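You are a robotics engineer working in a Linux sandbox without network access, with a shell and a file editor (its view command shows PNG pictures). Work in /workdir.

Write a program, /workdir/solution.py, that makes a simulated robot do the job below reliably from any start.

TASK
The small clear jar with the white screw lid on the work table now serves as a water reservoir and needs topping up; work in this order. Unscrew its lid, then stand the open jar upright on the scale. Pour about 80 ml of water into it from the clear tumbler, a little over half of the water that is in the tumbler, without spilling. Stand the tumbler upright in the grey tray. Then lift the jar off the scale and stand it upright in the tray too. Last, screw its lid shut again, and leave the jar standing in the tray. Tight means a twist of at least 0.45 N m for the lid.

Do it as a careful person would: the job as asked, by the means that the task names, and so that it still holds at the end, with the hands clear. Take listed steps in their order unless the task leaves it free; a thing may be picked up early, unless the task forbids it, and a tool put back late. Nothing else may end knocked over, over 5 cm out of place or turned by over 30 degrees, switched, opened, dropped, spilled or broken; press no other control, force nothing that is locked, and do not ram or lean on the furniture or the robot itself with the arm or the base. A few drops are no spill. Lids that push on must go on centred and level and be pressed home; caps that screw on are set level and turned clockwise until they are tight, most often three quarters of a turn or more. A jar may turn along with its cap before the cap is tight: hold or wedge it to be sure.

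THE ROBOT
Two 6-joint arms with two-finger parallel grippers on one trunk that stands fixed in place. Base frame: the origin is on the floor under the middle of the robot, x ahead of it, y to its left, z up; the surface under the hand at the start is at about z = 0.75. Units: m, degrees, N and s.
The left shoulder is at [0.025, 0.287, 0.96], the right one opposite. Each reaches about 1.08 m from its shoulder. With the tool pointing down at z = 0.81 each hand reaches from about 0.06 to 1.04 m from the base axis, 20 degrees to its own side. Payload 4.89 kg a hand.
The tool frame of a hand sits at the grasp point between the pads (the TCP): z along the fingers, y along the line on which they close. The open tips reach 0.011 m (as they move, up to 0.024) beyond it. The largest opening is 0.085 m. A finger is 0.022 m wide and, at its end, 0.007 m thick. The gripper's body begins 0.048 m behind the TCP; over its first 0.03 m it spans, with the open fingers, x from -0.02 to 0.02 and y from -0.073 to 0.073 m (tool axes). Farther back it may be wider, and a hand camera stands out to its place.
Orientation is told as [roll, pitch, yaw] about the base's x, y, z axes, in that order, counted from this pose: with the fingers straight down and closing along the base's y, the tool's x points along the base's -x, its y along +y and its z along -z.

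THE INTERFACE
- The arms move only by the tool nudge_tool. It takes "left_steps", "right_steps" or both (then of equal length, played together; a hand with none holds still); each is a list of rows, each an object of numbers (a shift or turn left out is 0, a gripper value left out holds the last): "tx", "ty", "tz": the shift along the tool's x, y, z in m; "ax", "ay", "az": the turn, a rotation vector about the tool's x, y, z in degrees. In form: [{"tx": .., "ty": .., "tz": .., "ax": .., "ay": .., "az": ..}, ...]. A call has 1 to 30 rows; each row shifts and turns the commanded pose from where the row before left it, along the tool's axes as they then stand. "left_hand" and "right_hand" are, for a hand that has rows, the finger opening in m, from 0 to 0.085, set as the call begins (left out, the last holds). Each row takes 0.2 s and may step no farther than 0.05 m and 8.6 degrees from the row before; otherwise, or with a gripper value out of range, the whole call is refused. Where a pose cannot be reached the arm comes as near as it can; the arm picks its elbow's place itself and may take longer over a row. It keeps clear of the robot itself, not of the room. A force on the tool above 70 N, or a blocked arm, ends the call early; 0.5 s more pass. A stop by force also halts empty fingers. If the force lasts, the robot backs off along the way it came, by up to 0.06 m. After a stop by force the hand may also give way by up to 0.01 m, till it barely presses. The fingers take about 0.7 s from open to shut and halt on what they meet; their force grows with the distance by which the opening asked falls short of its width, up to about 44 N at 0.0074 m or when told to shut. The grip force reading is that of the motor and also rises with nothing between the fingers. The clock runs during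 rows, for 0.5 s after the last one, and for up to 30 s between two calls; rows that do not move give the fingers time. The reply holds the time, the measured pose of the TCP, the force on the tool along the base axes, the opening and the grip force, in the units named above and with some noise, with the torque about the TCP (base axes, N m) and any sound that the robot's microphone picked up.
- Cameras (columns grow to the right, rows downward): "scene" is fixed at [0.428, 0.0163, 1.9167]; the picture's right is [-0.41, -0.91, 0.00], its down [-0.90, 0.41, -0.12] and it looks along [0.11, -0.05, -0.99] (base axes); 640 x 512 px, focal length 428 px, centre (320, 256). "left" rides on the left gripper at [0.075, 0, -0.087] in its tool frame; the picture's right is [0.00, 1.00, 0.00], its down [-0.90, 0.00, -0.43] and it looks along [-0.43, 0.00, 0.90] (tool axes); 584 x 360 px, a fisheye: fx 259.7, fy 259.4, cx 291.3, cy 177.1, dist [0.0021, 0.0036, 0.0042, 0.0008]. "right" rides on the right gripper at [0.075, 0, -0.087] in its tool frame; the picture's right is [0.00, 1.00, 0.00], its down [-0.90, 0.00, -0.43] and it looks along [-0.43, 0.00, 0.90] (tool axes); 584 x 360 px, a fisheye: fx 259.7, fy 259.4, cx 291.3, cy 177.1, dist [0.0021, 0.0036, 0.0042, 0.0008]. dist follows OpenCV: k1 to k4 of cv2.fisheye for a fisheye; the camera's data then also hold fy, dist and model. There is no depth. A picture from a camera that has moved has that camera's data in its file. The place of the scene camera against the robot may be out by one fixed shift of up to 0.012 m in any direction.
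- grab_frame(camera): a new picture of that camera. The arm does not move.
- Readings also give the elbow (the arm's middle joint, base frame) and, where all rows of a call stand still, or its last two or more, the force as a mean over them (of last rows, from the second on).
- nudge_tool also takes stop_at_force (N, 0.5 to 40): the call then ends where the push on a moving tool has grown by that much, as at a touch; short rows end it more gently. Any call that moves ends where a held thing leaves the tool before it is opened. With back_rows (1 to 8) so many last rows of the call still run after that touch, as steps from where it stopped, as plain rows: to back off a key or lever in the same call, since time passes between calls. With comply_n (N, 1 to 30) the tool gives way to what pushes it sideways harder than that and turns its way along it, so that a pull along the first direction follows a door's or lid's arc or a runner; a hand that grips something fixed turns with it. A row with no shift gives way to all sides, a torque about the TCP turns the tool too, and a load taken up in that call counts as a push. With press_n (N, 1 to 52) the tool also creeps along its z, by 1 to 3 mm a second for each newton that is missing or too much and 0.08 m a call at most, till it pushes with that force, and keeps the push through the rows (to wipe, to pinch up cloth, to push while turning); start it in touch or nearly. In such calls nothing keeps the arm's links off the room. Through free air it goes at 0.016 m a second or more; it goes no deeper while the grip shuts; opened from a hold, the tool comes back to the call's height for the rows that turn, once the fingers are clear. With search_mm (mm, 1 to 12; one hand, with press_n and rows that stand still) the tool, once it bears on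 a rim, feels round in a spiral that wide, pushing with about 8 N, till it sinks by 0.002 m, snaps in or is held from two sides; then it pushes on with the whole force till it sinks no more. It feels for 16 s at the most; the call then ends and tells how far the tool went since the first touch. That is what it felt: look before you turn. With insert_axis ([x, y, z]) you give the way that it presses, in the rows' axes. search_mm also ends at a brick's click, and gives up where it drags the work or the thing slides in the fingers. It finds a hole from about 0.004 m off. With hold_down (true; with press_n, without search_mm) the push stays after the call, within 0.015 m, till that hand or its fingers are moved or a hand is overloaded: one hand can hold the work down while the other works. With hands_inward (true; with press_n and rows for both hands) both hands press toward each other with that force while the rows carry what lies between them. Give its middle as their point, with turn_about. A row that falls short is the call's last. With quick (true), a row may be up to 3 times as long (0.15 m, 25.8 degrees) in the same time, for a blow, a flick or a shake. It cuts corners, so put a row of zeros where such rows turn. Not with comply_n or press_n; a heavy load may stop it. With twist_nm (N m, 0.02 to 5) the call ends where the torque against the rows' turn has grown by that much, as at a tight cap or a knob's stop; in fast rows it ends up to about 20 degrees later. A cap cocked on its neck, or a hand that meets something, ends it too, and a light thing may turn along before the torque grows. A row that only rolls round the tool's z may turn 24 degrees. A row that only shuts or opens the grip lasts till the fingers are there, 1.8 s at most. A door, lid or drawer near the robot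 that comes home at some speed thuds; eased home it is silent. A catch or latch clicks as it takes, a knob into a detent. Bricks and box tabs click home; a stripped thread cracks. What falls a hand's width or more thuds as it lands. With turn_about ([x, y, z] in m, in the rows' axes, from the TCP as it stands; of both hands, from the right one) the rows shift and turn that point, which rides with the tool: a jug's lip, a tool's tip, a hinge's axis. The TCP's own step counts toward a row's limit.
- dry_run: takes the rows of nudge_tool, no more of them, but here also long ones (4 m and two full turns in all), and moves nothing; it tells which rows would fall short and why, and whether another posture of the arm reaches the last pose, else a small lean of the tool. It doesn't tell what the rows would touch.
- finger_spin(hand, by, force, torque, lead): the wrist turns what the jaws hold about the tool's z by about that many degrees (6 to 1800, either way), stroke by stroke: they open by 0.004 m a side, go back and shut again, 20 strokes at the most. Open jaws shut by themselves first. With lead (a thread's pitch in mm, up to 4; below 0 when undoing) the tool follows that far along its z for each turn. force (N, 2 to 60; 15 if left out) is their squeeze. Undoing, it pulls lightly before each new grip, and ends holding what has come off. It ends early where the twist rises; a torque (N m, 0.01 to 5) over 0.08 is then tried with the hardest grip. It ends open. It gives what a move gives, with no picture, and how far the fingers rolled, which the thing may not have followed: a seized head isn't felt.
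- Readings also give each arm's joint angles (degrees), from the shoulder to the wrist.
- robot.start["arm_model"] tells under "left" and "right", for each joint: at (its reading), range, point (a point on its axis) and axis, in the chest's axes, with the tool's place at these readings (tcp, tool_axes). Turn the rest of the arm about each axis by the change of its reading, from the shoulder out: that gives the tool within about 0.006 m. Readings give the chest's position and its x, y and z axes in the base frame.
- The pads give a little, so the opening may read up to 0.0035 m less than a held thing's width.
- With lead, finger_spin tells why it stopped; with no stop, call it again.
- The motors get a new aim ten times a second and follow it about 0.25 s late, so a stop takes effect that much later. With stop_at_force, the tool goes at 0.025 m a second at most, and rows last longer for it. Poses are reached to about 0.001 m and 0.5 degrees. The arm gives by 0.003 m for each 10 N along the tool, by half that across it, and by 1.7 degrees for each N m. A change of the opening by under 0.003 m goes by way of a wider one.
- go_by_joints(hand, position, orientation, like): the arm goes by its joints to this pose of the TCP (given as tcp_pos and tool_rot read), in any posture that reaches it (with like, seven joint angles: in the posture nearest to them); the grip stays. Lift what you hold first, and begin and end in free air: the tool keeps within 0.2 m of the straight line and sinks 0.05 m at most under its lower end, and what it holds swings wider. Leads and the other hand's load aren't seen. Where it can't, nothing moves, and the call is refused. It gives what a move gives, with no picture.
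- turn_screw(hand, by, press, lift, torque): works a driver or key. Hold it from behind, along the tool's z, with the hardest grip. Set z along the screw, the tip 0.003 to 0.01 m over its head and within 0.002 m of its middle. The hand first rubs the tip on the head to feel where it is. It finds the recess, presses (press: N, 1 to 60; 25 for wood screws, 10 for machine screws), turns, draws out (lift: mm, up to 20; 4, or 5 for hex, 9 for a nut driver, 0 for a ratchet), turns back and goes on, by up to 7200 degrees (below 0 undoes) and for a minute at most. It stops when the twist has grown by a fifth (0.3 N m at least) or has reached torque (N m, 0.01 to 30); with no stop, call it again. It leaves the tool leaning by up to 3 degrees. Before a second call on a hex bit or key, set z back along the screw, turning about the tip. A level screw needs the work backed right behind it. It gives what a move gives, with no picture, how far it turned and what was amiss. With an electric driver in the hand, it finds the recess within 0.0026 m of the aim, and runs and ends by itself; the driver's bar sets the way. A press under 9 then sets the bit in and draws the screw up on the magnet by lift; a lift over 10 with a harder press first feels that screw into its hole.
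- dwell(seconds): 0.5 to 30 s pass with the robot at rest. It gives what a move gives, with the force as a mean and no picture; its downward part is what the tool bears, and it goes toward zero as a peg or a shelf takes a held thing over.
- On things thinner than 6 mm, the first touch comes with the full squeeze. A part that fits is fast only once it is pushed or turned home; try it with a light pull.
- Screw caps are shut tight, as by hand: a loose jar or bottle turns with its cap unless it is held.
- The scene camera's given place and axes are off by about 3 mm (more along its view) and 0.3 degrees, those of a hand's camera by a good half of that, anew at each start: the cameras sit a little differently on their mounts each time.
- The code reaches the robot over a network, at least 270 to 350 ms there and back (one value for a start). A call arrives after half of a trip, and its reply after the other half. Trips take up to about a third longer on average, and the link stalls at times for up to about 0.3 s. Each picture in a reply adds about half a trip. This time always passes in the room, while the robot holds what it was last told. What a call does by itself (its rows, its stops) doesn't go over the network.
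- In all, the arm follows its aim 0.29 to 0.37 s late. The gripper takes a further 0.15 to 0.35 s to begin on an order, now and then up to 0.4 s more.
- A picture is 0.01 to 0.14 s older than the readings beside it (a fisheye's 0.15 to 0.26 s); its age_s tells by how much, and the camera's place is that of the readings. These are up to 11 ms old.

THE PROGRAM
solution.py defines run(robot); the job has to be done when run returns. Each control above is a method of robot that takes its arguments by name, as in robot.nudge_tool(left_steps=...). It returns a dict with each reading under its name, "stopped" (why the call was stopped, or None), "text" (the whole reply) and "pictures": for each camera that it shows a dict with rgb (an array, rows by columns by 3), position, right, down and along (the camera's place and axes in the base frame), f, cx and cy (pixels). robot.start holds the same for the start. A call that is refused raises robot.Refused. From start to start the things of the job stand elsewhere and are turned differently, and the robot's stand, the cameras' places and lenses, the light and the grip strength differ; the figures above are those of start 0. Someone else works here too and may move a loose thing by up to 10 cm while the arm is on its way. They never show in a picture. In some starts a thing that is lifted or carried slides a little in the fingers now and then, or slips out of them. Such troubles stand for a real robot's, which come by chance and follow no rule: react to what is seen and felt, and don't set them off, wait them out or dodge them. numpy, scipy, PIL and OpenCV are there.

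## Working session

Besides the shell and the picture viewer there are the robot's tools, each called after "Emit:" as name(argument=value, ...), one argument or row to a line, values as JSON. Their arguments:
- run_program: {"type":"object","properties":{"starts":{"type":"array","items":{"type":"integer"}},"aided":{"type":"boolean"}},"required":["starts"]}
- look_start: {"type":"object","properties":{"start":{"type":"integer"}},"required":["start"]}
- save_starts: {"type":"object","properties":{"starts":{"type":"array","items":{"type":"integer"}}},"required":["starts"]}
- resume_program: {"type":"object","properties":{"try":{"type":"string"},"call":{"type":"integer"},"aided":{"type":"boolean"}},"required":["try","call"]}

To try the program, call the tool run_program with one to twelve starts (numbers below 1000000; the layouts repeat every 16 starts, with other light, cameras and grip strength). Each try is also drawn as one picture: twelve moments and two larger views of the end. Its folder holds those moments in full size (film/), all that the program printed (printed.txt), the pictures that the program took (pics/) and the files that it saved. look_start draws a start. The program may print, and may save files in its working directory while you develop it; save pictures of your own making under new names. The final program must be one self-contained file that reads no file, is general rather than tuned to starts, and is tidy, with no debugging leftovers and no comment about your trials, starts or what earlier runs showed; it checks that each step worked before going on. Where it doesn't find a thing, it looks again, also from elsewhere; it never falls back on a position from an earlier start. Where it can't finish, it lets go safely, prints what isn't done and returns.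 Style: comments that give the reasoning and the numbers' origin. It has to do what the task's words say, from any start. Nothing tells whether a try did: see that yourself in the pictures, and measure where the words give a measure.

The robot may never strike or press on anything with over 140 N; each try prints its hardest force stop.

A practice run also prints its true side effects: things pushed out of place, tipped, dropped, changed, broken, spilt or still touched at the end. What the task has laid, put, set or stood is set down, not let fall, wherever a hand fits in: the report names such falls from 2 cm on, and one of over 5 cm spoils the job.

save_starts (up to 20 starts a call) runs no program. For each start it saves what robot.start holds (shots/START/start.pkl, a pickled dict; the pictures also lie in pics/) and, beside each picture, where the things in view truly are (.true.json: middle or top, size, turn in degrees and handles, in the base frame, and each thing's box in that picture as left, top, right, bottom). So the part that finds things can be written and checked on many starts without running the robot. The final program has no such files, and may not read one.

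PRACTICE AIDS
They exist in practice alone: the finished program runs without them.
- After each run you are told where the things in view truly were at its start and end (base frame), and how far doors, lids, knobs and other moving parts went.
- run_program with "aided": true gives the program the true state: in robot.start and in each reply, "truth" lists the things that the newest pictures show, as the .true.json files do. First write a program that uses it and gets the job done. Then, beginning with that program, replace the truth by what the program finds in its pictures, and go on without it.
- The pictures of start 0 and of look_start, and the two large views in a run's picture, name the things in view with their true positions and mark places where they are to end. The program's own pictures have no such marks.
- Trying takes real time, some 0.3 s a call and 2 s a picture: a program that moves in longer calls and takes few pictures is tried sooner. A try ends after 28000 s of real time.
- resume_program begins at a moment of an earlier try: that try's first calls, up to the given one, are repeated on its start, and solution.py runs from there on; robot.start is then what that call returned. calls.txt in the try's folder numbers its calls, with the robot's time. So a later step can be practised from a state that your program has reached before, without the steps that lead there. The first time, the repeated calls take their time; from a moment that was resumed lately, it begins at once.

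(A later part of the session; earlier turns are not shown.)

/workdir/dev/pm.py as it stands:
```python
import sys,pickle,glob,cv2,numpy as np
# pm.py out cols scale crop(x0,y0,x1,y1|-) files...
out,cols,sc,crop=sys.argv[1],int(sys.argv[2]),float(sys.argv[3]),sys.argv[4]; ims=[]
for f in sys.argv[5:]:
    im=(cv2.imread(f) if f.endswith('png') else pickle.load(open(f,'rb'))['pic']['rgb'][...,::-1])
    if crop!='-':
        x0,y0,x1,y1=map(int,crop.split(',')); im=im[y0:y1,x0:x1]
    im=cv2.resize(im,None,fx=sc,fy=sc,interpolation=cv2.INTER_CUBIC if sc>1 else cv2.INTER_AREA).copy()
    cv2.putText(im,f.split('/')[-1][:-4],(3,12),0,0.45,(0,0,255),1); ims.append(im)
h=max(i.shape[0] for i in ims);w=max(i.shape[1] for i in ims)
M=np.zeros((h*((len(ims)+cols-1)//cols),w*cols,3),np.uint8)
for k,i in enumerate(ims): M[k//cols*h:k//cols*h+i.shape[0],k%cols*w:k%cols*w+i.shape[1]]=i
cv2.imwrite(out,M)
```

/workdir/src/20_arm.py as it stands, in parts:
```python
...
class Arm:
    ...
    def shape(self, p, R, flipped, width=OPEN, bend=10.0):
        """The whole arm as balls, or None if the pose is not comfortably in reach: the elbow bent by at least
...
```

```bash
cd /workdir; r=runs/007_start0; python3 dev/pm.py dev/a.png 4 1.9 350,70,560,290 $r/*left_t*.pkl;  python3 dev/pm.py dev/b.png 9 1 200,120,377,260 $r/*right_*.pkl; cat > dev/vs.py <<'E'
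import cv2,numpy as np,sys
ims=[cv2.imread(f) for f in sys.argv[2:]];w=max(i.shape[1] for i in ims)
cv2.imwrite(sys.argv[1],np.vstack([np.pad(i,((0,0),(0,w-i.shape[1]),(0,0))) for i in ims]))
E
python3 dev/vs.py dev/a.png dev/a.png dev/b.png; python3 -c "
import pickle,glob
for f in sorted(glob.glob('$r/*left_t*.pkl')):
    d=pickle.load(open(f,'rb')); print(f,[(t['centre'],t['tilt']) for t in d['truth'] if t['name'] in('tumbler','silica gel jar')])"
```

```text
runs/007_start0/01_left_t48.pkl [([0.725, 0.057, 0.827], 0), ([0.755, 0.114, 0.922], 48)]
runs/007_start0/03_left_t50.pkl [([0.725, 0.057, 0.827], 0), ([0.753, 0.115, 0.926], 50)]
runs/007_start0/05_left_t52.pkl [([0.725, 0.057, 0.827], 0), ([0.753, 0.117, 0.925], 52)]
runs/007_start0/07_left_t54.pkl [([0.725, 0.057, 0.827], 0), ([0.75, 0.108, 0.932], 54)]
runs/007_start0/09_left_t56.pkl [([0.725, 0.057, 0.827], 0), ([0.751, 0.107, 0.932], 56)]
runs/007_start0/11_left_t58.pkl [([0.725, 0.057, 0.827], 0), ([0.756, 0.119, 0.923], 58)]
runs/007_start0/13_left_t66.pkl [([0.725, 0.057, 0.827], 0), ([0.756, 0.117, 0.927], 66)]
```

View /workdir/dev/a.png

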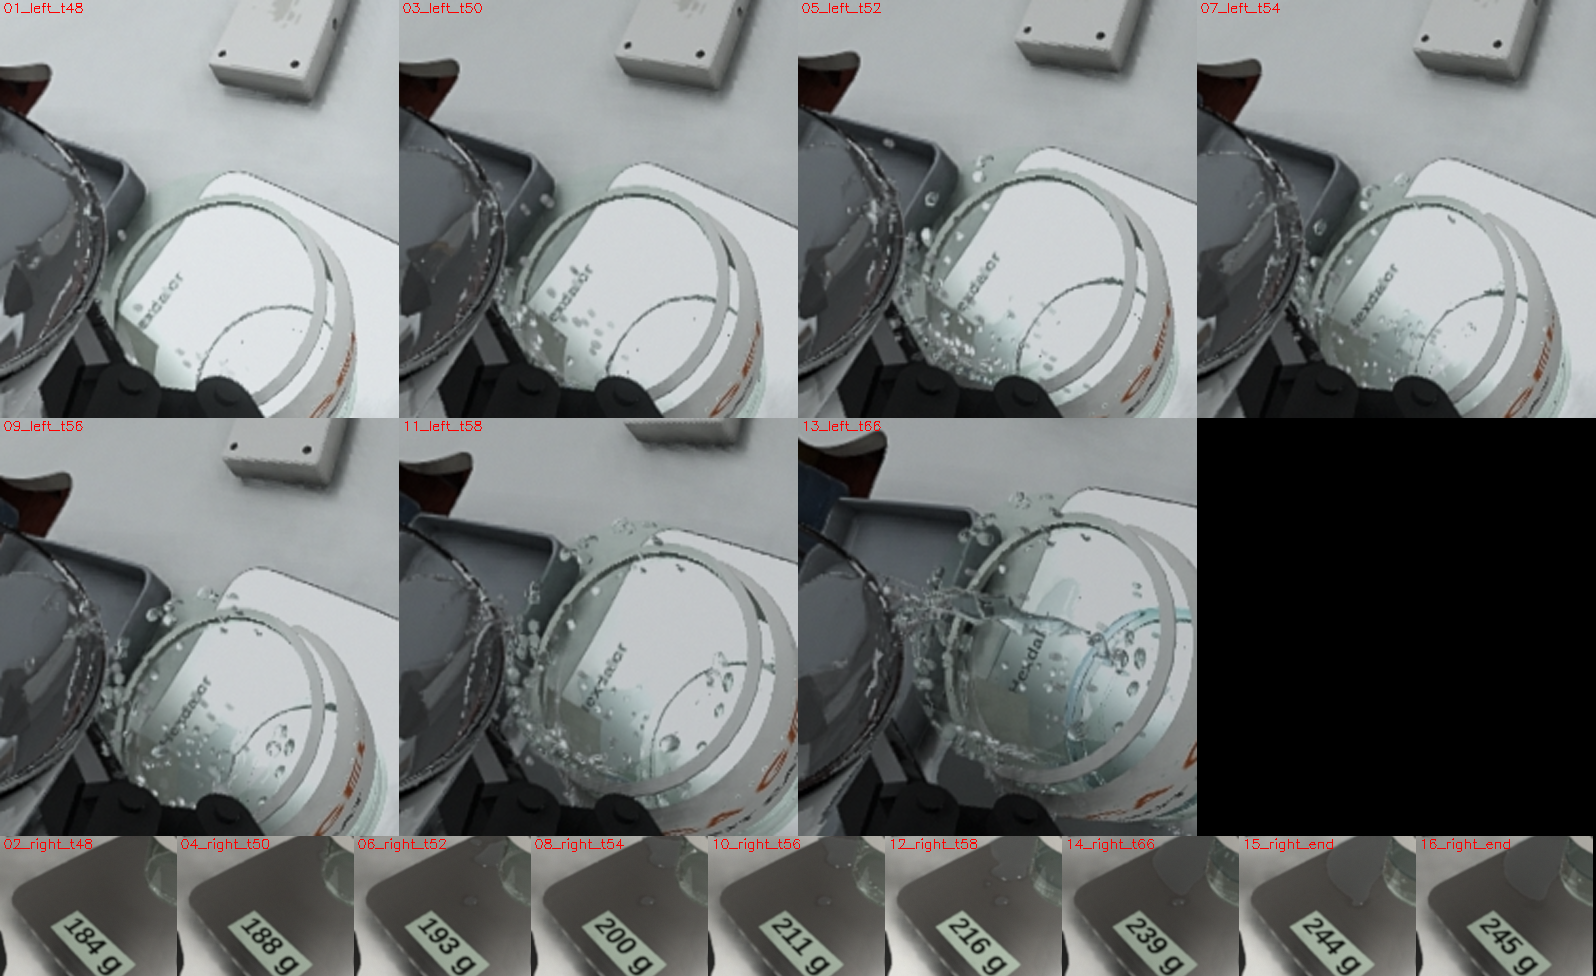

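```bash
cd /workdir; ls; ls dev src runs; cat src/10_head.py
```

```text
dev
pics
runs
shots
solution.py
src
start0
dev:
a.png
aided1.py
b.png
grid.py
kin.py
m0.png
m1.png
m2.png
m3.png
mont.py
ov.py
pm.py
pour1.py
pour_common.py
pr.sh
prof.py
rect.py
study.py
study2.py
study3.py
summ.py
vs.py
x1.py
x2.py
x3.py
x_lib.py

runs:
002_start0
003_start0
004_start0
005_start0
006_start0
007_start0

src:
10_head.py
20_arm.py
"""Top up the jar: unscrew it, pour 80 ml into it on the scale, stand tumbler and jar in the tray, screw it shut.

The right hand holds the jar from the side and reads the scale; the left hand works the lid from above and
the tumbler from the side. Lengths are in m, angles in degrees, places in the base frame.
"""
import cv2
import numpy as np
from scipy import ndimage, optimize
from scipy.spatial.distance import cdist
from scipy.spatial.transform import Rotation

# Sizes of the things, as measured on them.
TABLE = 0.75
JAR_R, JAR_H, NECK_R = 0.036, 0.118, 0.027
LID_R, LID_H, SHUT_H = 0.0305, 0.015, 0.121       # SHUT_H: the jar with its lid on
TUMBLER_R, TUMBLER_H = 0.039, 0.092
SCALE_TOP = TABLE + 0.018
TRAY_FLOOR, TRAY_RIM = TABLE + 0.003, TABLE + 0.025
TRAY_INSIDE = np.array([0.122, 0.077])            # half length and half width of its floor

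UP = np.array([0.0, 0.0, 1.0])
OPEN = 0.085


class Trouble(Exception):
    """A step did not work and cannot be put right."""


def at(xy, z):
    return np.array([xy[0], xy[1], z], float)


def heading(angle):
    """The level unit vector at this bearing."""
    return np.array([np.cos(np.radians(angle)), np.sin(np.radians(angle)), 0.0])


def bearing(v):
    return np.degrees(np.arctan2(v[1], v[0]))


def turn(axis, angle):
    return Rotation.from_rotvec(np.asarray(axis, float) * np.radians(angle)).as_matrix()


def turn_between(Ra, Rb):
    """The rotation vector (degrees, base axes) that takes Ra to Rb."""
    return np.degrees(Rotation.from_matrix(Rb @ Ra.T).as_rotvec())


def norm(v):
    return float(np.linalg.norm(v))
```

```bash
cd /workdir; cat src/20_arm.py
```

```text
# ----------------------------------------------------------------------------------------------------------------
# The arms
# ----------------------------------------------------------------------------------------------------------------

# Link lengths, joint ranges and the right arm's base, from robot.start["arm_model"]; the left arm is its mirror.
UPPER, FORE, SIDE, WRIST, HAND = 0.425, 0.392, 0.134, 0.100, 0.242
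SHOULDER = np.array([0.06, -0.42, 0.96])
RANGES = np.array([[-170, 170], [-95, 112], [2, 164], [-66, 273], [-170, 170], [-175, 175]], float)
POINTING_DOWN = np.diag([-1.0, 1.0, -1.0])


def from_side(azimuth, dip):
    """Tool axes with the fingers pointing at this bearing, dip below level, the camera on top."""
    ahead, d = heading(azimuth), np.radians(dip)
    z = np.cos(d) * ahead - np.sin(d) * UP
    x = np.sin(d) * ahead + np.cos(d) * UP
    return np.stack([x, np.cross(z, x), z], 1)


def from_above(azimuth, lean=0.0):
    """Tool axes with the fingers pointing down, leaning toward this bearing, the camera behind them."""
    return from_side(azimuth, 90.0 - lean) * [-1, -1, 1]


def tip_reach(width):
    """How far the fingertips stand beyond the TCP: they swing forward from 0.011 to 0.024 as they close."""
    return float(np.interp(width, [0.0, 0.04, 0.061, 0.072, 0.085], [0.024, 0.0225, 0.019, 0.016, 0.011]))


def rod(a, b, radius, count):
    return np.c_[np.linspace(a, b, count), np.full(count, radius)]


def hand_balls(width):
    """The gripper as balls (x, y, z, radius) in the tool frame, measured from pictures of it."""
    half, tip = width / 2, tip_reach(width)
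    balls = [[0.081, 0, -0.098, 0.020], [0.055, 0, -0.113, 0.011],       # the camera and its stalk
             [-0.039, 0, -0.098, 0.018], [-0.039, 0, -0.110, 0.018],     # the plug box opposite to it
             [0, 0, -0.115, 0.039], [0, 0, -0.150, 0.040]]
    for s in (1, -1):
        balls += [[0, s * half, tip - 0.010, 0.012], [0, s * half, tip - 0.028, 0.012], [0, s * 0.017, -0.072, 0.025]]
        balls += list(rod([0, s * (half + 0.015), tip - 0.052], [0, s * 0.054, -0.082], 0.017, 4))
    return np.array(balls)


def gap(a, b):
    """The least distance between two sets of balls."""
    if not len(a) or not len(b):
        return np.inf
    return float((cdist(a[:, :3], b[:, :3]) - a[:, 3:] - b[:, 3]).min())


def upright_balls(foot, radius, height):
    """A standing vessel as rings of small balls, which follow its wall and flat top closely."""
    ring = np.array([heading(a) for a in range(0, 360, 30)] + [np.zeros(3)]) * (radius - 0.009)
    return np.vstack([np.c_[foot + ring + z * UP, np.full(len(ring), 0.011)]
                      for z in np.linspace(0.009, height - 0.009, 1 + int(height / 0.018))])


class Arm:
    """One arm: its readings, its kinematics and its moves."""

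    def __init__(self, robot, readings, side):
        self.robot, self.readings, self.side = robot, readings, side
        self.mirror = np.array([1.0, 1.0 if side == "right" else -1.0, 1.0])
        self.base = SHOULDER * self.mirror
        self.load = np.zeros((0, 4))              # what it holds, as balls in the tool frame

    def read(self, name):
        return self.readings[f"{self.side}_{name}"]

    @property
    def p(self):
        return np.array(self.read("tcp_pos"))

    @property
    def R(self):
        return Rotation.from_euler("xyz", self.read("tool_rot"), degrees=True).as_matrix() @ POINTING_DOWN

    @property
    def width(self):
        return self.read("width")

    @property
    def force(self):
        return np.array(self.read("contact_force"))

    @property
    def flipped(self):
        """With the wrist flipped the forearm lies above a level hand, as a grip from the side needs; not flipped,
        a hand that points down reaches 0.2 m farther."""
        return self.read("joint angles")[5] < 0

    def solve(self, p, R, flipped):
        """Joint angles and the links as balls for a pose of the tool, elbow up; None if it is out of reach."""
        x, z = R[:, 0] * self.mirror, R[:, 2] * self.mirror
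        w3 = p * self.mirror - HAND * z
        w = w3 - SHOULDER
        if np.hypot(w[0], w[1]) < SIDE + 0.01:
            return None
        q1 = bearing(w) - np.degrees(np.arcsin(SIDE / np.hypot(w[0], w[1])))
        out, across = heading(q1), heading(q1 + 90)
        sign = -1 if flipped else 1
        pitch = np.arctan2(-sign * (z @ out), -sign * z[2])
        link = np.cos(pitch) * out - np.sin(pitch) * UP
        a, b = (w - WRIST * link) @ out, (w - WRIST * link)[2]
        cos_elbow = (a * a + b * b - UPPER ** 2 - FORE ** 2) / (2 * UPPER * FORE)
        if abs(cos_elbow) > 1:
            return None
        q3 = np.arccos(cos_elbow)
        q2 = np.arctan2(a, b) - np.arctan2(FORE * np.sin(q3), UPPER + FORE * cos_elbow)
        q4 = (np.degrees(q2 + q3 - pitch) + 76.5) % 360 - 76.5      # wrapped midway between the joint's two ends
        q5 = sign * np.arccos(np.clip(z @ across, -1, 1))
        q6 = np.arctan2(x @ np.cross(link, z), -x @ link)
        joints = np.array([q1, np.degrees(q2), np.degrees(q3), q4, np.degrees(q5), np.degrees(q6)])
        elbow = SHOULDER + UPPER * (np.sin(q2) * out + np.cos(q2) * UP)
        w2 = w3 - WRIST * link
        w1 = w2 - SIDE * across
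        links = np.vstack([rod(SHOULDER - 0.15 * UP, SHOULDER, 0.07, 3),
                           rod(SHOULDER + SIDE * across, elbow + SIDE * across, 0.06, 6),
                           rod(elbow, w1, 0.048, 8), rod(w1 - 0.02 * across, w2, 0.043, 4),
                           rod(w2 - 0.02 * link, w3, 0.043, 3), rod(w3 - 0.02 * z, w3 + 0.06 * z, 0.043, 3)])
        links[:, :3] *= self.mirror
        return joints, links

    def shape(self, p, R, flipped, width=OPEN, bend=10.0):
        """The whole arm as balls, or None if the pose is not comfortably in reach: the elbow bent by at least
        bend, no joint near its end, the wrist well off its singular line, the hand clear of its own arm."""
        solved = self.solve(p, R, flipped)
        if solved is None:
            return None
        q, links = solved
        if (q < RANGES[:, 0] + 5).any() or (q > RANGES[:, 1] - 5).any() or q[2] < bend or not 22 < abs(q[4]) < 158:
            return None
        if (links[3:, 2] - links[3:, 3]).min() < TABLE + 0.03:      # small things on the table are up to 0.03 high
            return None
        hand = np.vstack([hand_balls(width), self.load])
        hand[:, :3] = p + hand[:, :3] @ R.T
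        # The first 9 balls are the base and the upper arm, the next 8 the forearm, the last 6 the outer wrist.
        if gap(links[:9], links[-6:]) < 0.015 or gap(links[:17], hand) < 0.015:
            return None
        return np.vstack([links, hand])

    def present_shape(self):
        hand = np.vstack([hand_balls(self.width), self.load])
        hand[:, :3] = self.p + hand[:, :3] @ self.R.T
        solved = self.solve(self.p, self.R, self.flipped)
        return hand if solved is None else np.vstack([solved[1], hand])

    def straight(self, pa, Ra, pb, Rb):
        """A path is a function from 0..1 to a pose. This one takes the TCP along a straight line."""
        spin = turn_between(Ra, Rb)
        return lambda s: (pa + s * (pb - pa), turn(spin, s) @ Ra)

    def swing(self, pa, Ra, pb, Rb):
        """This one takes the wrist round the arm's base, so that it never cuts through the part out of reach."""
        spin = turn_between(Ra, Rb)
        wa, wb = pa - HAND * Ra[:, 2] - self.base, pb - HAND * Rb[:, 2] - self.base
        start, end = (np.array([norm(w[:2]), bearing(w), w[2]]) for w in (wa, wb))

        def path(s):
            r, angle, z = start + s * (end - start)
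            R = turn(spin, s) @ Ra
            return self.base + r * heading(angle) + z * UP + HAND * R[:, 2], R
        return path

    def about(self, point, axis, angle, shift=np.zeros(3)):
        """This one turns the tool about a line, and shifts it meanwhile."""
        p, R = self.p, self.R
        return lambda s: (point + turn(axis, s * angle) @ (p - point) + s * shift, turn(axis, s * angle) @ R)

    def call(self, control, **arguments):
        reply = getattr(self.robot, control)(**arguments)
        self.readings.update(reply)
        return reply

    def follow(self, path, step=0.04, spin=7.0, **options):
        """Play a path in rows of at most step and spin, eased in and out. Returns why it stopped, or None."""
        samples = [path(s) for s in np.linspace(0, 1, 21)]
        busiest = max(max(norm(b[0] - a[0]) / step, norm(turn_between(a[1], b[1])) / spin)
                      for a, b in zip(samples, samples[1:]))
        full_rows = max(1, int(np.ceil(20 * busiest)))
        calls = int(np.ceil(full_rows / 26))
        count = int(np.ceil(full_rows / calls)) + 2
        ease = np.minimum(3, np.minimum(np.arange(1, count + 1), np.arange(count, 0, -1)))
        for k in range(calls):
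            poses = [path((k + s) / calls) for s in np.r_[0, np.cumsum(ease)] / ease.sum()]
            rows = [dict(zip(("tx", "ty", "tz", "ax", "ay", "az"),
                             map(float, np.r_[Ra.T @ (pb - pa), Ra.T @ turn_between(Ra, Rb)])))
                    for (pa, Ra), (pb, Rb) in zip(poses, poses[1:])]
            stopped = self.call("nudge_tool", **{f"{self.side}_steps": rows}, **options)["stopped"]
            if stopped:
                return stopped
        return None

    def move(self, p, R=None, **options):
        return self.follow(self.straight(self.p, self.R, p, self.R if R is None else R), **options)

    def settle(self, p, R):
        """Correct the small miss that is left after a move. The joints have some play, so a full correction
        would overshoot."""
        for _ in range(4):
            if norm(p - self.p) < 0.0008 and norm(turn_between(self.R, R)) < 0.5:
                return
            self.move(*self.straight(self.p, self.R, p, R)(0.7))

    def touch(self, shift, force=3.0, step=0.0012):
        """Creep along shift till the push grows by force. The stop comes 0.3 s late, which at this pace is
        under 2 mm or about 10 N."""
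        return self.move(self.p + shift, step=step, stop_at_force=force) is not None

    def grip(self, width):
        self.call("nudge_tool", **{f"{self.side}_steps": [{}], f"{self.side}_hand": float(width)})
        return self.width

    def wait(self, seconds):
        self.call("dwell", seconds=seconds)

    def change_posture(self, p, R, flipped):
        joints = self.solve(p, R, flipped)[0]
        angles = Rotation.from_matrix(R @ POINTING_DOWN).as_euler("xyz", degrees=True)
        self.call("go_by_joints", hand=self.side, position=p.tolist(), orientation=angles.tolist(),
                  like=np.insert(joints, 2, 0.0).tolist())
        if self.flipped != flipped or norm(self.p - p) > 0.02:
            raise Trouble(f"the {self.side} arm did not get into its posture")
```

```bash
cd /workdir; cat dev/aided1.py; cat dev/pour_common.py; cat dev/pour1.py
```

```text
import pickle
JAR_GRIP, TUMBLER_GRIP = 0.078, 0.052
TUMBLER_DIP = 16.0

def runs_of(values, step):
    return np.split(np.array(values), np.where(np.diff(values) > step)[0] + 1) if len(values) else []

class Job:
    def __init__(self, robot):
        self.robot = robot
        self.readings = dict(robot.start)
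        self.left, self.right = (Arm(robot, self.readings, s) for s in ("left", "right"))
        self.standing = {}
        self.T = {}
        self.n = 0

    def log(self, arm, what):
        print("%6.1f %-14s %s p %s w %.4f g %.0f F %s T %s" % (self.readings["time"], what, arm.side[0], arm.p, arm.width, arm.read("grip_force"), arm.read("contact_force"), arm.read("ft_torque")),
              [l for l in self.readings["text"].split("\n") if not l.startswith(("left", "right", "chest", "time"))])

    def snap(self, camera, name):
        rep = self.robot.grab_frame(camera=camera)
        for t in rep["truth"]:
            self.T[t["name"]] = t
        self.n += 1
        pickle.dump(dict(pic=rep["pictures"][camera], truth=rep["truth"], readings={k: v for k, v in self.readings.items() if k not in ("pictures", "truth")}), open("%02d_%s_%s.pkl" % (self.n, camera, name), "wb"))

    def show(self, *names):
        print("       ", [(n, self.T[n]["centre"], self.T[n]["yaw"], self.T[n]["tilt"], {k: v for k, v in self.T[n].items() if k not in ("name", "centre", "yaw", "tilt", "size", "box")}) for n in names])

    def xy(self, n):
        return np.array(self.T[n]["centre"][:2])

    def obstacles(self, arm, without=()):
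        other = self.left if arm is self.right else self.right
        return np.vstack([other.present_shape()] + [b for n, b in self.standing.items() if n not in without])

    def clear(self, arm, path, obstacles, margin):
        for s in np.linspace(0, 1, 16):
            shape = arm.shape(*path(s), arm.flipped, arm.width, bend=5)
            if shape is None or gap(shape, obstacles) < margin:
                return False
        return True

    def travel(self, arm, p, R, lowest):
        obstacles = self.obstacles(arm)
        for z in np.arange(lowest, 1.2, 0.04):
            a, b = at(arm.p, max(z, arm.p[2])), at(p, max(z, p[2]))
            legs = [arm.straight(arm.p, arm.R, a, arm.R), arm.swing(a, arm.R, b, R), arm.straight(b, R, p, R)]
            if self.clear(arm, legs[1], obstacles, 0.012):
                if a[2] - arm.p[2] > 0.002:
                    arm.move(a)
                arm.follow(arm.swing(arm.p, arm.R, b, R))
                if b[2] - p[2] > 0.002:
                    arm.move(p, R)
                return
        raise Trouble("no way for %s to %s" % (arm.side, p))

    def side_azimuth(self, arm, xy, z, dip, name):
        obstacles = self.obstacles(arm, [name])
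        best = None
        for az in range(-150, 150, 5):
            R = from_side(az, dip)
            poses = [at(xy, z + up) - back * heading(az) for back, up in ((0, 0), (0.07, 0), (0.07, 0.12), (0, 0.06))]
            shapes = [arm.shape(p, R, True) for p in poses]
            if any(s is None for s in shapes):
                continue
            room = min(gap(s, obstacles) for s in shapes)
            qs = np.array([arm.solve(p, R, True)[0] for p in poses])
            score = min(room, 0.04) * 1000 + min(160 - qs[:, 2].max(), qs[:, 2].min(), 30) - abs(abs(qs[0, 4]) - 90) * 0.15
            if room > 0.008 and (best is None or score > best[0]):
                best = score, az
        if best is None:
            raise Trouble("no side grasp of " + name)
        return best[1]

    def strokes(self, xy, z, obstacles):
        best = None
        for lean in (0, 15, 25, 35):
            good = []
            for az in range(-120, 65, 5):
                s = self.left.shape(at(xy, z), from_above(az, lean), False, 0.074, bend=16)
                if s is not None and gap(s, obstacles) > 0.009:
                    good.append(az)
            for r in runs_of(good, 5):
                span = min(r[-1] - r[0], 120)
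                if best is None or span - lean * 0.7 > best[0]:
                    mid = (r[0] + r[-1]) / 2
                    best = span - lean * 0.7, lean, mid - span / 2, mid + span / 2
        return best

    def run(self):
        L, R = self.left, self.right
        L.move(np.array([0.5, 0.52, 1.12]), from_above(0))
        R.move(np.array([0.55, -0.5, 1.12]), from_above(0))
        R.change_posture(np.array([0.62, -0.55, 1.08]), from_side(-15, 15), True)
        self.snap("scene", "survey")
        J, U = "silica gel jar", "tumbler"
        jar, tum = self.xy(J), self.xy(U)
        self.standing = {"jar": upright_balls(at(jar, TABLE), JAR_R, SHUT_H), "tumbler": upright_balls(at(tum, TABLE), TUMBLER_R, TUMBLER_H)}
        z = TABLE + JAR_GRIP
        for k in range(3):
            az = self.side_azimuth(R, jar, z, 1, "jar"); print("jar az", az)
            Rg = from_side(az, 1)
            self.travel(R, at(jar, z + 0.12) - 0.07 * heading(az), Rg, 0.95)
            self.snap("right", "jar_hover")
            if norm(self.xy(J) - jar) < 0.005:
                R.move(at(jar, z) - 0.07 * heading(az), Rg)
                self.snap("right", "jar_pre")
                if norm(self.xy(J) - jar) < 0.005: break
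                R.move(R.p + 0.12 * UP)
            jar = self.xy(J); print("JAR MOVED", jar); self.standing["jar"] = upright_balls(at(jar, TABLE), JAR_R, SHUT_H)
        g = at(jar, z) - 0.006 * heading(az)
        R.move(g, Rg, step=0.015); R.settle(g, Rg)
        self.snap("right", "jar_open")
        R.grip(0.0); self.log(R, "jar gripped")
        self.snap("right", "jar_held"); self.show(J)
        del self.standing["jar"]
        R.load = upright_balls(np.zeros(3), JAR_R, SHUT_H); R.load[:, :3] = (R.load[:, :3] + at(jar, TABLE) - R.p) @ R.R
        spot = max((np.array([x, y]) for x in (0.46, 0.5, 0.54) for y in (-0.08, -0.14, -0.2, -0.26)), key=lambda s: min(norm(s - tum), 0.22) - 0.1 * norm(s - [0.5, -0.14]))
        az = self.side_azimuth(R, spot, z, 1, "jar"); print("spot", spot, az)
        Rg = from_side(az, 1)
        self.travel(R, at(spot, z + 0.012) - 0.006 * heading(az), Rg, z + 0.035); self.log(R, "over spot")
        self.snap("right", "jar_carried"); self.show(J)
        print(R.touch(-0.02 * UP)); self.log(R, "jar down")
        R.load = np.zeros((0, 4))
        self.snap("right", "jar_down"); self.show(J, "lid")
        jar = self.xy(J)
        def lid_z(bottom, lean): return bottom + 0.002 + 0.019 * np.cos(np.radians(lean)) + 0.011 * np.sin(np.radians(lean))
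        _, lean, lo, hi = self.strokes(jar, lid_z(0.856, 0), self.obstacles(L)); print("strokes", lean, lo, hi)
        zl = lid_z(0.856, lean)
        self.travel(L, at(jar, zl + 0.06), from_above(lo, lean), 0.95)
        self.snap("left", "lid_hover")
        L.grip(0.074)
        L.move(at(jar, zl), from_above(lo, lean), step=0.015); L.settle(at(jar, zl), from_above(lo, lean)); self.log(L, "at lid")
        self.snap("left", "lid_open"); self.snap("right", "lid_open")
        for k in range(8):
            L.grip(0.0); self.log(L, "lid gripped")
            for part in (0.08, 0.12, 0.8):
                st = L.follow(L.about(at(jar, 0), UP, (hi - lo) * part), spin=5); self.log(L, "turned")
            self.log(R, "")
            self.snap("right", "stroke"); self.show(J, "lid")
            z0 = L.p[2]
            held = L.touch(0.006 * UP, force=6); self.log(L, "pulled")
            if not held:
                break
            L.move(at(L.p, z0))
            L.grip(0.074)
            self.snap("right", "stroke_open"); self.show(J, "lid")
            zl = lid_z(self.T["lid"]["centre"][2] - 0.0075, lean)
            L.follow(L.about(at(jar, 0), UP, lo - hi)); L.settle(at(jar, zl), from_above(lo, lean))
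        L.move(L.p + 0.02 * UP, step=0.005); self.log(L, "lid off")
        self.snap("right", "lid_off"); self.snap("left", "lid_off"); self.show(J, "lid")
        L.move(L.p + 0.06 * UP)
        self.snap("right", "jar_open_top"); self.snap("left", "jar_open_top")
        self.travel(L, np.array([0.42, 0.22, 0.98]), from_above(-20, lean), 0.96)
        pan = np.array(self.T["kitchen scale pan"]["top"][:2])
        zs = SCALE_TOP + JAR_GRIP
        az = self.side_azimuth(R, pan, zs, 1, "jar"); Rg = from_side(az, 1); print("scale az", az)
        R.load = upright_balls(np.zeros(3), JAR_R, JAR_H); R.load[:, :3] = (R.load[:, :3] + at(jar, TABLE) - R.p) @ R.R
        self.travel(R, at(pan, zs + 0.012) - 0.006 * heading(az), Rg, zs + 0.018)
        self.snap("right", "over_scale"); self.show(J)
        print(R.touch(-0.02 * UP)); self.log(R, "on scale")
        R.grip(OPEN); R.load = np.zeros((0, 4))
        self.snap("right", "released"); self.show(J)
        R.move(R.p - 0.07 * heading(az), step=0.015)
        self.snap("right", "backed"); self.show(J)
        jar = self.xy(J); self.standing["jar"] = upright_balls(at(jar, SCALE_TOP), JAR_R, JAR_H)
        self.travel(R, np.array([0.62, -0.5, 1.0]), from_side(-10, 15), 0.9)
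        # lid down
        self.travel(L, at(spot, lid_z(TABLE, lean) + 0.012), from_above(-50, lean), 0.85)
        self.snap("left", "lid_carried"); self.show("lid")
        print(L.touch(-0.02 * UP)); self.log(L, "lid down")
        L.grip(0.08); L.move(L.p + 0.07 * UP)
        self.snap("left", "lid_lying"); self.show("lid")
        self.travel(L, np.array([0.55, 0.42, 1.1]), from_above(0), 1.0); L.grip(OPEN)
        L.change_posture(np.array([0.65, 0.42, 1.08]), from_side(0, TUMBLER_DIP), True)
        self.snap("scene", "survey2")
        tum = self.xy(U); z = TABLE + TUMBLER_GRIP
        for k in range(3):
            self.standing["tumbler"] = upright_balls(at(tum, TABLE), TUMBLER_R, TUMBLER_H)
            az = self.side_azimuth(L, tum, z, TUMBLER_DIP, "tumbler"); print("tumbler az", az)
            Rg = from_side(az, TUMBLER_DIP)
            self.travel(L, at(tum, z + 0.12) - 0.07 * heading(az), Rg, 0.95)
            self.snap("left", "tum_hover")
            if norm(self.xy(U) - tum) < 0.005:
                L.move(at(tum, z) - 0.07 * heading(az), Rg); L.settle(at(tum, z) - 0.07 * heading(az), Rg)
                self.snap("left", "tum_pre")
                if norm(self.xy(U) - tum) < 0.005: break
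                L.move(L.p + 0.12 * UP)
            tum = self.xy(U); print("TUMBLER MOVED", tum)
        g = at(tum, z) - 0.003 * heading(az)
        print(L.move(g, Rg, step=0.005, stop_at_force=5)); self.log(L, "at tumbler")
        self.snap("left", "tum_open"); self.show(U)
        L.grip(0.0); self.log(L, "tumbler gripped")
        self.snap("left", "tum_held"); self.show(U)
        tum = self.xy(U)
        del self.standing["tumbler"]
        L.load = upright_balls(np.zeros(3), TUMBLER_R, TUMBLER_H); L.load[:, :3] = (L.load[:, :3] + at(tum, TABLE) - L.p) @ L.R
        rim_in_tool = (at(tum, TABLE + TUMBLER_H) - L.p) @ L.R
        az = -25.0; Rg = from_side(az, TUMBLER_DIP); toward = heading(az - 90)
        mouth = at(jar, SCALE_TOP + JAR_H)
        lip_in_tool = rim_in_tool + (toward * TUMBLER_R) @ Rg
        def pour_pose(tilt):
            Rp = turn(heading(az), tilt) @ Rg
            lip = mouth - toward * np.interp(tilt, [0, 40, 48], [0.055, 0.02, 0.009]) + UP * np.interp(tilt, [0, 48, 66], [0.03, 0.024, 0.016])
            return lip - Rp @ lip_in_tool, Rp
        self.travel(L, *pour_pose(0), z + 0.035); self.log(L, "beside jar")
        self.snap("left", "beside"); self.show(U)
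        disp = pan + [-0.104, 0.0]
        self.travel(R, at(disp, 0.815) - 0.04 * heading(50), from_side(50, 20), 0.85)
        self.snap("right", "display")
        print("gap", gap(L.shape(*pour_pose(65), True, 0.076), R.present_shape()), [round(gap(L.shape(*pour_pose(t), True, 0.076), self.standing["jar"]), 4) for t in (0, 20, 40, 48, 56, 66)])
        L.follow(lambda s: pour_pose(40 * s), step=0.01, spin=4); L.settle(*pour_pose(40))
        self.snap("left", "tilt40"); self.snap("right", "tilt40"); self.show(U)
        t = 40
        for t2 in range(42, 67, 2):
            L.move(*pour_pose(t2), step=0.01, spin=1); t = t2
            self.snap("right", "tilt%d" % t); L.wait(1.0); self.snap("right", "tilt%db" % t); self.log(L, "tilt %d" % t); self.show(U, J)
            if t in (56, 64): self.snap("left", "tilt%d" % t)
        L.follow(lambda s: pour_pose(t * (1 - s)), step=0.01, spin=4)
        self.snap("right", "poured"); self.show(U, J)
        self.travel(R, np.array([0.55, -0.25, 0.95]), from_side(15, 15), 0.9)
        tray = self.T["print tray"]; c = np.array(tray["top"][:2]); long = heading(tray["yaw"] % 180)[:2]; far = np.array([long[1], -long[0]])
        ts = c + 0.072 * long - 0.02 * far; z = TRAY_FLOOR + TUMBLER_GRIP
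        az = self.side_azimuth(L, ts, z, TUMBLER_DIP, "tumbler"); print("tray az", az)
        self.travel(L, at(ts, z + 0.035) - 0.003 * heading(az), from_side(az, TUMBLER_DIP), z + 0.035)
        self.snap("left", "over_tray"); self.show(U)
        L.move(L.p - 0.025 * UP, step=0.01)
        print(L.touch(-0.02 * UP)); self.log(L, "tumbler down")
        L.grip(OPEN); L.load = np.zeros((0, 4))
        L.move(L.p - 0.06 * heading(az) + 0.012 * UP, step=0.008)
        self.snap("left", "tum_in_tray"); self.show(U)
        self.standing["tumbler"] = upright_balls(at(self.xy(U), TRAY_FLOOR), TUMBLER_R, TUMBLER_H)
        self.travel(L, np.array([0.65, 0.42, 1.08]), from_side(0, TUMBLER_DIP), 0.95)
        L.change_posture(np.array([0.5, 0.5, 1.12]), from_above(0), False)
        self.snap("scene", "survey3")
        az = self.side_azimuth(R, jar, zs, 1, "jar"); Rg = from_side(az, 1)
        self.travel(R, at(jar, zs) - 0.07 * heading(az), Rg, 0.9)
        self.snap("right", "jar2_pre")
        g = at(self.xy(J), zs) - 0.006 * heading(az)
        R.move(g, Rg, step=0.015); R.settle(g, Rg); R.grip(0.0); self.log(R, "jar gripped")
        del self.standing["jar"]
        R.load = upright_balls(np.zeros(3), JAR_R, JAR_H); R.load[:, :3] = (R.load[:, :3] + at(jar, SCALE_TOP) - R.p) @ R.R
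        best = None; z = TRAY_FLOOR + JAR_GRIP
        for along in (-0.035, -0.055, -0.075):
            js = c + along * long - 0.031 * far
            for az in (30, 35, 40, 45):
                s = R.shape(at(js, z) - 0.006 * heading(az), from_side(az, 1), True, bend=14)
                if s is None or gap(s, self.standing["tumbler"]) < 0.01: continue
                st = self.strokes(js, 0.88, np.vstack([s[:-len(R.load)], self.standing["tumbler"]]))
                if st and (best is None or st[0] > best[0][0]): best = st, js, az
        (_, lean, lo, hi), js, az = best; print("tray plan", best)
        Rg = from_side(az, 1)
        self.travel(R, at(js, z + 0.035) - 0.006 * heading(az), Rg, z + 0.035)
        self.snap("right", "jar_over_tray"); self.show(J)
        R.move(R.p - 0.025 * UP, step=0.01)
        print(R.touch(-0.02 * UP)); self.log(R, "jar in tray")
        R.grip(OPEN); R.load = np.zeros((0, 4)); self.snap("right", "jar_in_tray"); self.show(J)
        lid = self.xy("lid"); Rl = from_above(-45, lean); zl = lid_z(TABLE, lean)
        self.travel(L, at(lid, zl + 0.08), Rl, 0.95)
        self.snap("left", "lid2_hover"); lid = self.xy("lid")
        L.move(at(lid, zl), Rl, step=0.015); L.settle(at(lid, zl), Rl); L.grip(0.0); self.log(L, "lid gripped")
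        self.snap("left", "lid2_held"); self.show("lid")
        lid_in_tool = (at(self.xy("lid"), TABLE) - L.p) @ L.R
        R.grip(0.0); self.snap("right", "jar_hold"); self.show(J); jar = self.xy(J)
        Rl = from_above(hi, lean); p = at(jar, TRAY_FLOOR + JAR_H + 0.006) - Rl @ lid_in_tool
        self.travel(L, p + 0.03 * UP, Rl, 0.93)
        self.snap("left", "lid_over30"); self.snap("right", "lid_over30")
        L.move(p, Rl, step=0.01); L.settle(p, Rl)
        self.snap("left", "lid_over"); self.snap("right", "lid_over"); self.show(J, "lid")
        print(L.touch(-0.022 * UP, force=4)); self.log(L, "lid set")
        self.snap("right", "lid_set"); self.show(J, "lid")
        for k in range(10):
            st = L.follow(L.about(at(jar, 0), UP, lo - hi, -0.003 * (hi - lo) / 360 * UP), spin=3, twist_nm=0.5); self.log(L, "screwed"); self.log(R, "")
            self.snap("right", "screw"); self.show(J, "lid")
            if st:
                for _ in range(2):
                    L.follow(L.about(at(jar, 0), UP, -2), spin=1); self.log(L, "more"); self.snap("right", "screw"); self.show(J, "lid")
                break
            L.grip(0.074)
            self.snap("right", "screw_open"); self.show(J, "lid")
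            zl = lid_z(self.T["lid"]["centre"][2] - 0.0075, lean)
            L.follow(L.about(at(jar, 0), UP, hi - lo)); L.settle(at(jar, zl), from_above(hi, lean)); L.grip(0.0); self.log(L, "regripped")
        L.grip(0.076); L.move(L.p + 0.07 * UP)
        R.grip(OPEN); R.move(R.p - 0.08 * heading(az) + 0.01 * UP, step=0.015)
        self.snap("right", "end"); self.show(J, "lid", U)

def run(robot):
    Job(robot).run()
def setup(robot):
    j = Job(robot); L = j.left
    az = -25.0; Rg = from_side(az, TUMBLER_DIP); toward = heading(az - 90)
    mouth = np.array([0.728, 0.06, SCALE_TOP + JAR_H])
    rim_in_tool = np.array([0.0033, -0.0003, 0.0424]) @ from_side(-10, TUMBLER_DIP)
    lip_in_tool = rim_in_tool + (toward * TUMBLER_R) @ Rg
    def pose(tilt, off, h):
        Rp = turn(heading(az), tilt) @ Rg
        return mouth + toward * off + UP * h - Rp @ lip_in_tool, Rp
    return j, L, pose
def run(robot):
    j, L, pose = setup(robot)
    L.follow(lambda s: pose(45 * s, -0.055 * (1 - s), 0.03 + 0.012 * min(1, 2 * s)), step=0.01, spin=5)
    for t, off, h, spin in [(48, 0, 0.040, 1), (50, 0, 0.040, 1), (52, 0, 0.038, 1), (54, 0.008, 0.042, 1), (56, 0.008, 0.040, 1), (58, -0.005, 0.028, 1), (66, -0.005, 0.026, 5)]:
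        tn = np.degrees(np.arccos(np.clip((L.R @ from_side(-25, TUMBLER_DIP).T)[2, 2], -1, 1)))
        L.move(*pose(tn, off, h), step=0.01)
        L.move(*pose(t, off, h), step=0.01, spin=spin)
        j.snap("left", "t%d" % t); j.snap("right", "t%d" % t); j.log(L, "t%d" % t)
    L.wait(1); j.snap("right", "end")
    L.move(*pose(40, -0.005, 0.045), step=0.01)
    j.snap("right", "end")
```

```bash
cd /workdir; ls runs/007_start0 runs/007_start0/pics | head -60; cat dev/pm.py; cat dev/rect.py; cat dev/pr.sh; cat runs/007_start0/printed.txt | cut -c1-300
```

```text
runs/007_start0:
01_left_t48.pkl
02_right_t48.pkl
03_left_t50.pkl
04_right_t50.pkl
05_left_t52.pkl
06_right_t52.pkl
07_left_t54.pkl
08_right_t54.pkl
09_left_t56.pkl
10_right_t56.pkl
11_left_t58.pkl
12_right_t58.pkl
13_left_t66.pkl
14_right_t66.pkl
15_right_end.pkl
16_right_end.pkl
calls.txt
film
film.png
pics
printed.txt
solution.py

runs/007_start0/pics:
133_right.json
133_right.png
137_left.json
137_left.png
138_right.json
138_right.png
142_left.json
142_left.png
143_right.json
143_right.png
146_left.json
146_left.png
147_right.json
147_right.png
150_left.json
150_left.png
151_right.json
151_right.png
155_left.json
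155_left.png
156_right.json
156_right.png
159_left.json
159_left.png
160_right.json
160_right.png
164_left.json
164_left.png
165_right.json
165_right.png
167_right.json
167_right.png
169_right.json
169_right.png
import sys,pickle,glob,cv2,numpy as np
# pm.py out cols scale crop(x0,y0,x1,y1|-) files...
out,cols,sc,crop=sys.argv[1],int(sys.argv[2]),float(sys.argv[3]),sys.argv[4]; ims=[]
for f in sys.argv[5:]:
    im=(cv2.imread(f) if f.endswith('png') else pickle.load(open(f,'rb'))['pic']['rgb'][...,::-1])
    if crop!='-':
        x0,y0,x1,y1=map(int,crop.split(',')); im=im[y0:y1,x0:x1]
    im=cv2.resize(im,None,fx=sc,fy=sc,interpolation=cv2.INTER_CUBIC if sc>1 else cv2.INTER_AREA).copy()
    cv2.putText(im,f.split('/')[-1][:-4],(3,12),0,0.45,(0,0,255),1); ims.append(im)
h=max(i.shape[0] for i in ims);w=max(i.shape[1] for i in ims)
M=np.zeros((h*((len(ims)+cols-1)//cols),w*cols,3),np.uint8)
for k,i in enumerate(ims): M[k//cols*h:k//cols*h+i.shape[0],k%cols*w:k%cols*w+i.shape[1]]=i
cv2.imwrite(out,M)
import pickle,sys,cv2,numpy as np
def project(pic,P):
    d=P-np.asarray(pic['position']); x=d@np.asarray(pic['right']);y=d@np.asarray(pic['down']);z=d@np.asarray(pic['along'])
    if pic.get('model')=='fisheye':
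        r=np.hypot(x,y)+1e-9; t=np.arctan2(r,z); k=pic['dist']; td=t*(1+k[0]*t**2+k[1]*t**4+k[2]*t**6+k[3]*t**8)
        return np.stack([pic['cx']+pic['f']*td*x/r,pic['cy']+pic['fy']*td*y/r],-1)
    return np.stack([pic['cx']+pic['f']*x/z,pic['cy']+pic['f']*y/z],-1)
def ray(pic,u,v):
    if pic.get('model')=='fisheye':
        a,b=(u-pic['cx'])/pic['f'],(v-pic['cy'])/pic['fy']; td=np.hypot(a,b)+1e-9; t=td;k=pic['dist']
        for _ in range(8): t=td/(1+k[0]*t**2+k[1]*t**4+k[2]*t**6+k[3]*t**8)
        d=np.array([a/td*np.sin(t),b/td*np.sin(t),np.cos(t)])
    else: d=np.array([(u-pic['cx'])/pic['f'],(v-pic['cy'])/pic['f'],1])
    d=d[0]*np.asarray(pic['right'])+d[1]*np.asarray(pic['down'])+d[2]*np.asarray(pic['along'])
    return d/np.linalg.norm(d)
def onz(pic,u,v,z):
    d=ray(pic,u,v);o=np.asarray(pic['position']);return o+d*(z-o[2])/d[2]
#!/bin/bash
sed -e "s/stopped in row \([0-9]*\) ([a-z]* hand): the \([a-z]*\).*/STOP \1 \2/; s/'foot_top_z': //g; s/silica gel //" runs/$1*/printed.txt | cut -c1-${2:-170}
 217.3 t48            l p [0.7506 0.112  0.9253] w 0.0760 g 44 F [1.3, 1.1, -4.1] T [-0.07, 0.04, -0.01] []
 222.0 t50            l p [0.7484 0.1133 0.928 ] w 0.0760 g 43 F [-0.3, -0.8, -4.1] T [-0.01, 0.01, -0.02] []
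 226.6 t52            l p [0.749  0.1148 0.9279] w 0.0760 g 44 F [-0.1, 0.1, -3.6] T [-0.04, 0.01, -0.01] []
 231.2 t54            l p [0.7458 0.1062 0.9345] w 0.0760 g 43 F [0.4, 0.5, -4.0] T [-0.02, 0.06, 0.02] []
 235.8 t56            l p [0.7459 0.1047 0.9343] w 0.0760 g 43 F [-0.5, -0.1, -4.3] T [-0.05, 0.01, 0.01] []
 240.5 t58            l p [0.7509 0.1167 0.9252] w 0.0760 g 42 F [0.2, -0.1, -3.6] T [-0.04, 0.0, 0.01] []
 245.0 t66            l p [0.7507 0.1145 0.9296] w 0.0760 g 43 F [0.2, -0.7, -3.3] T [-0.03, 0.03, -0.01] []
```

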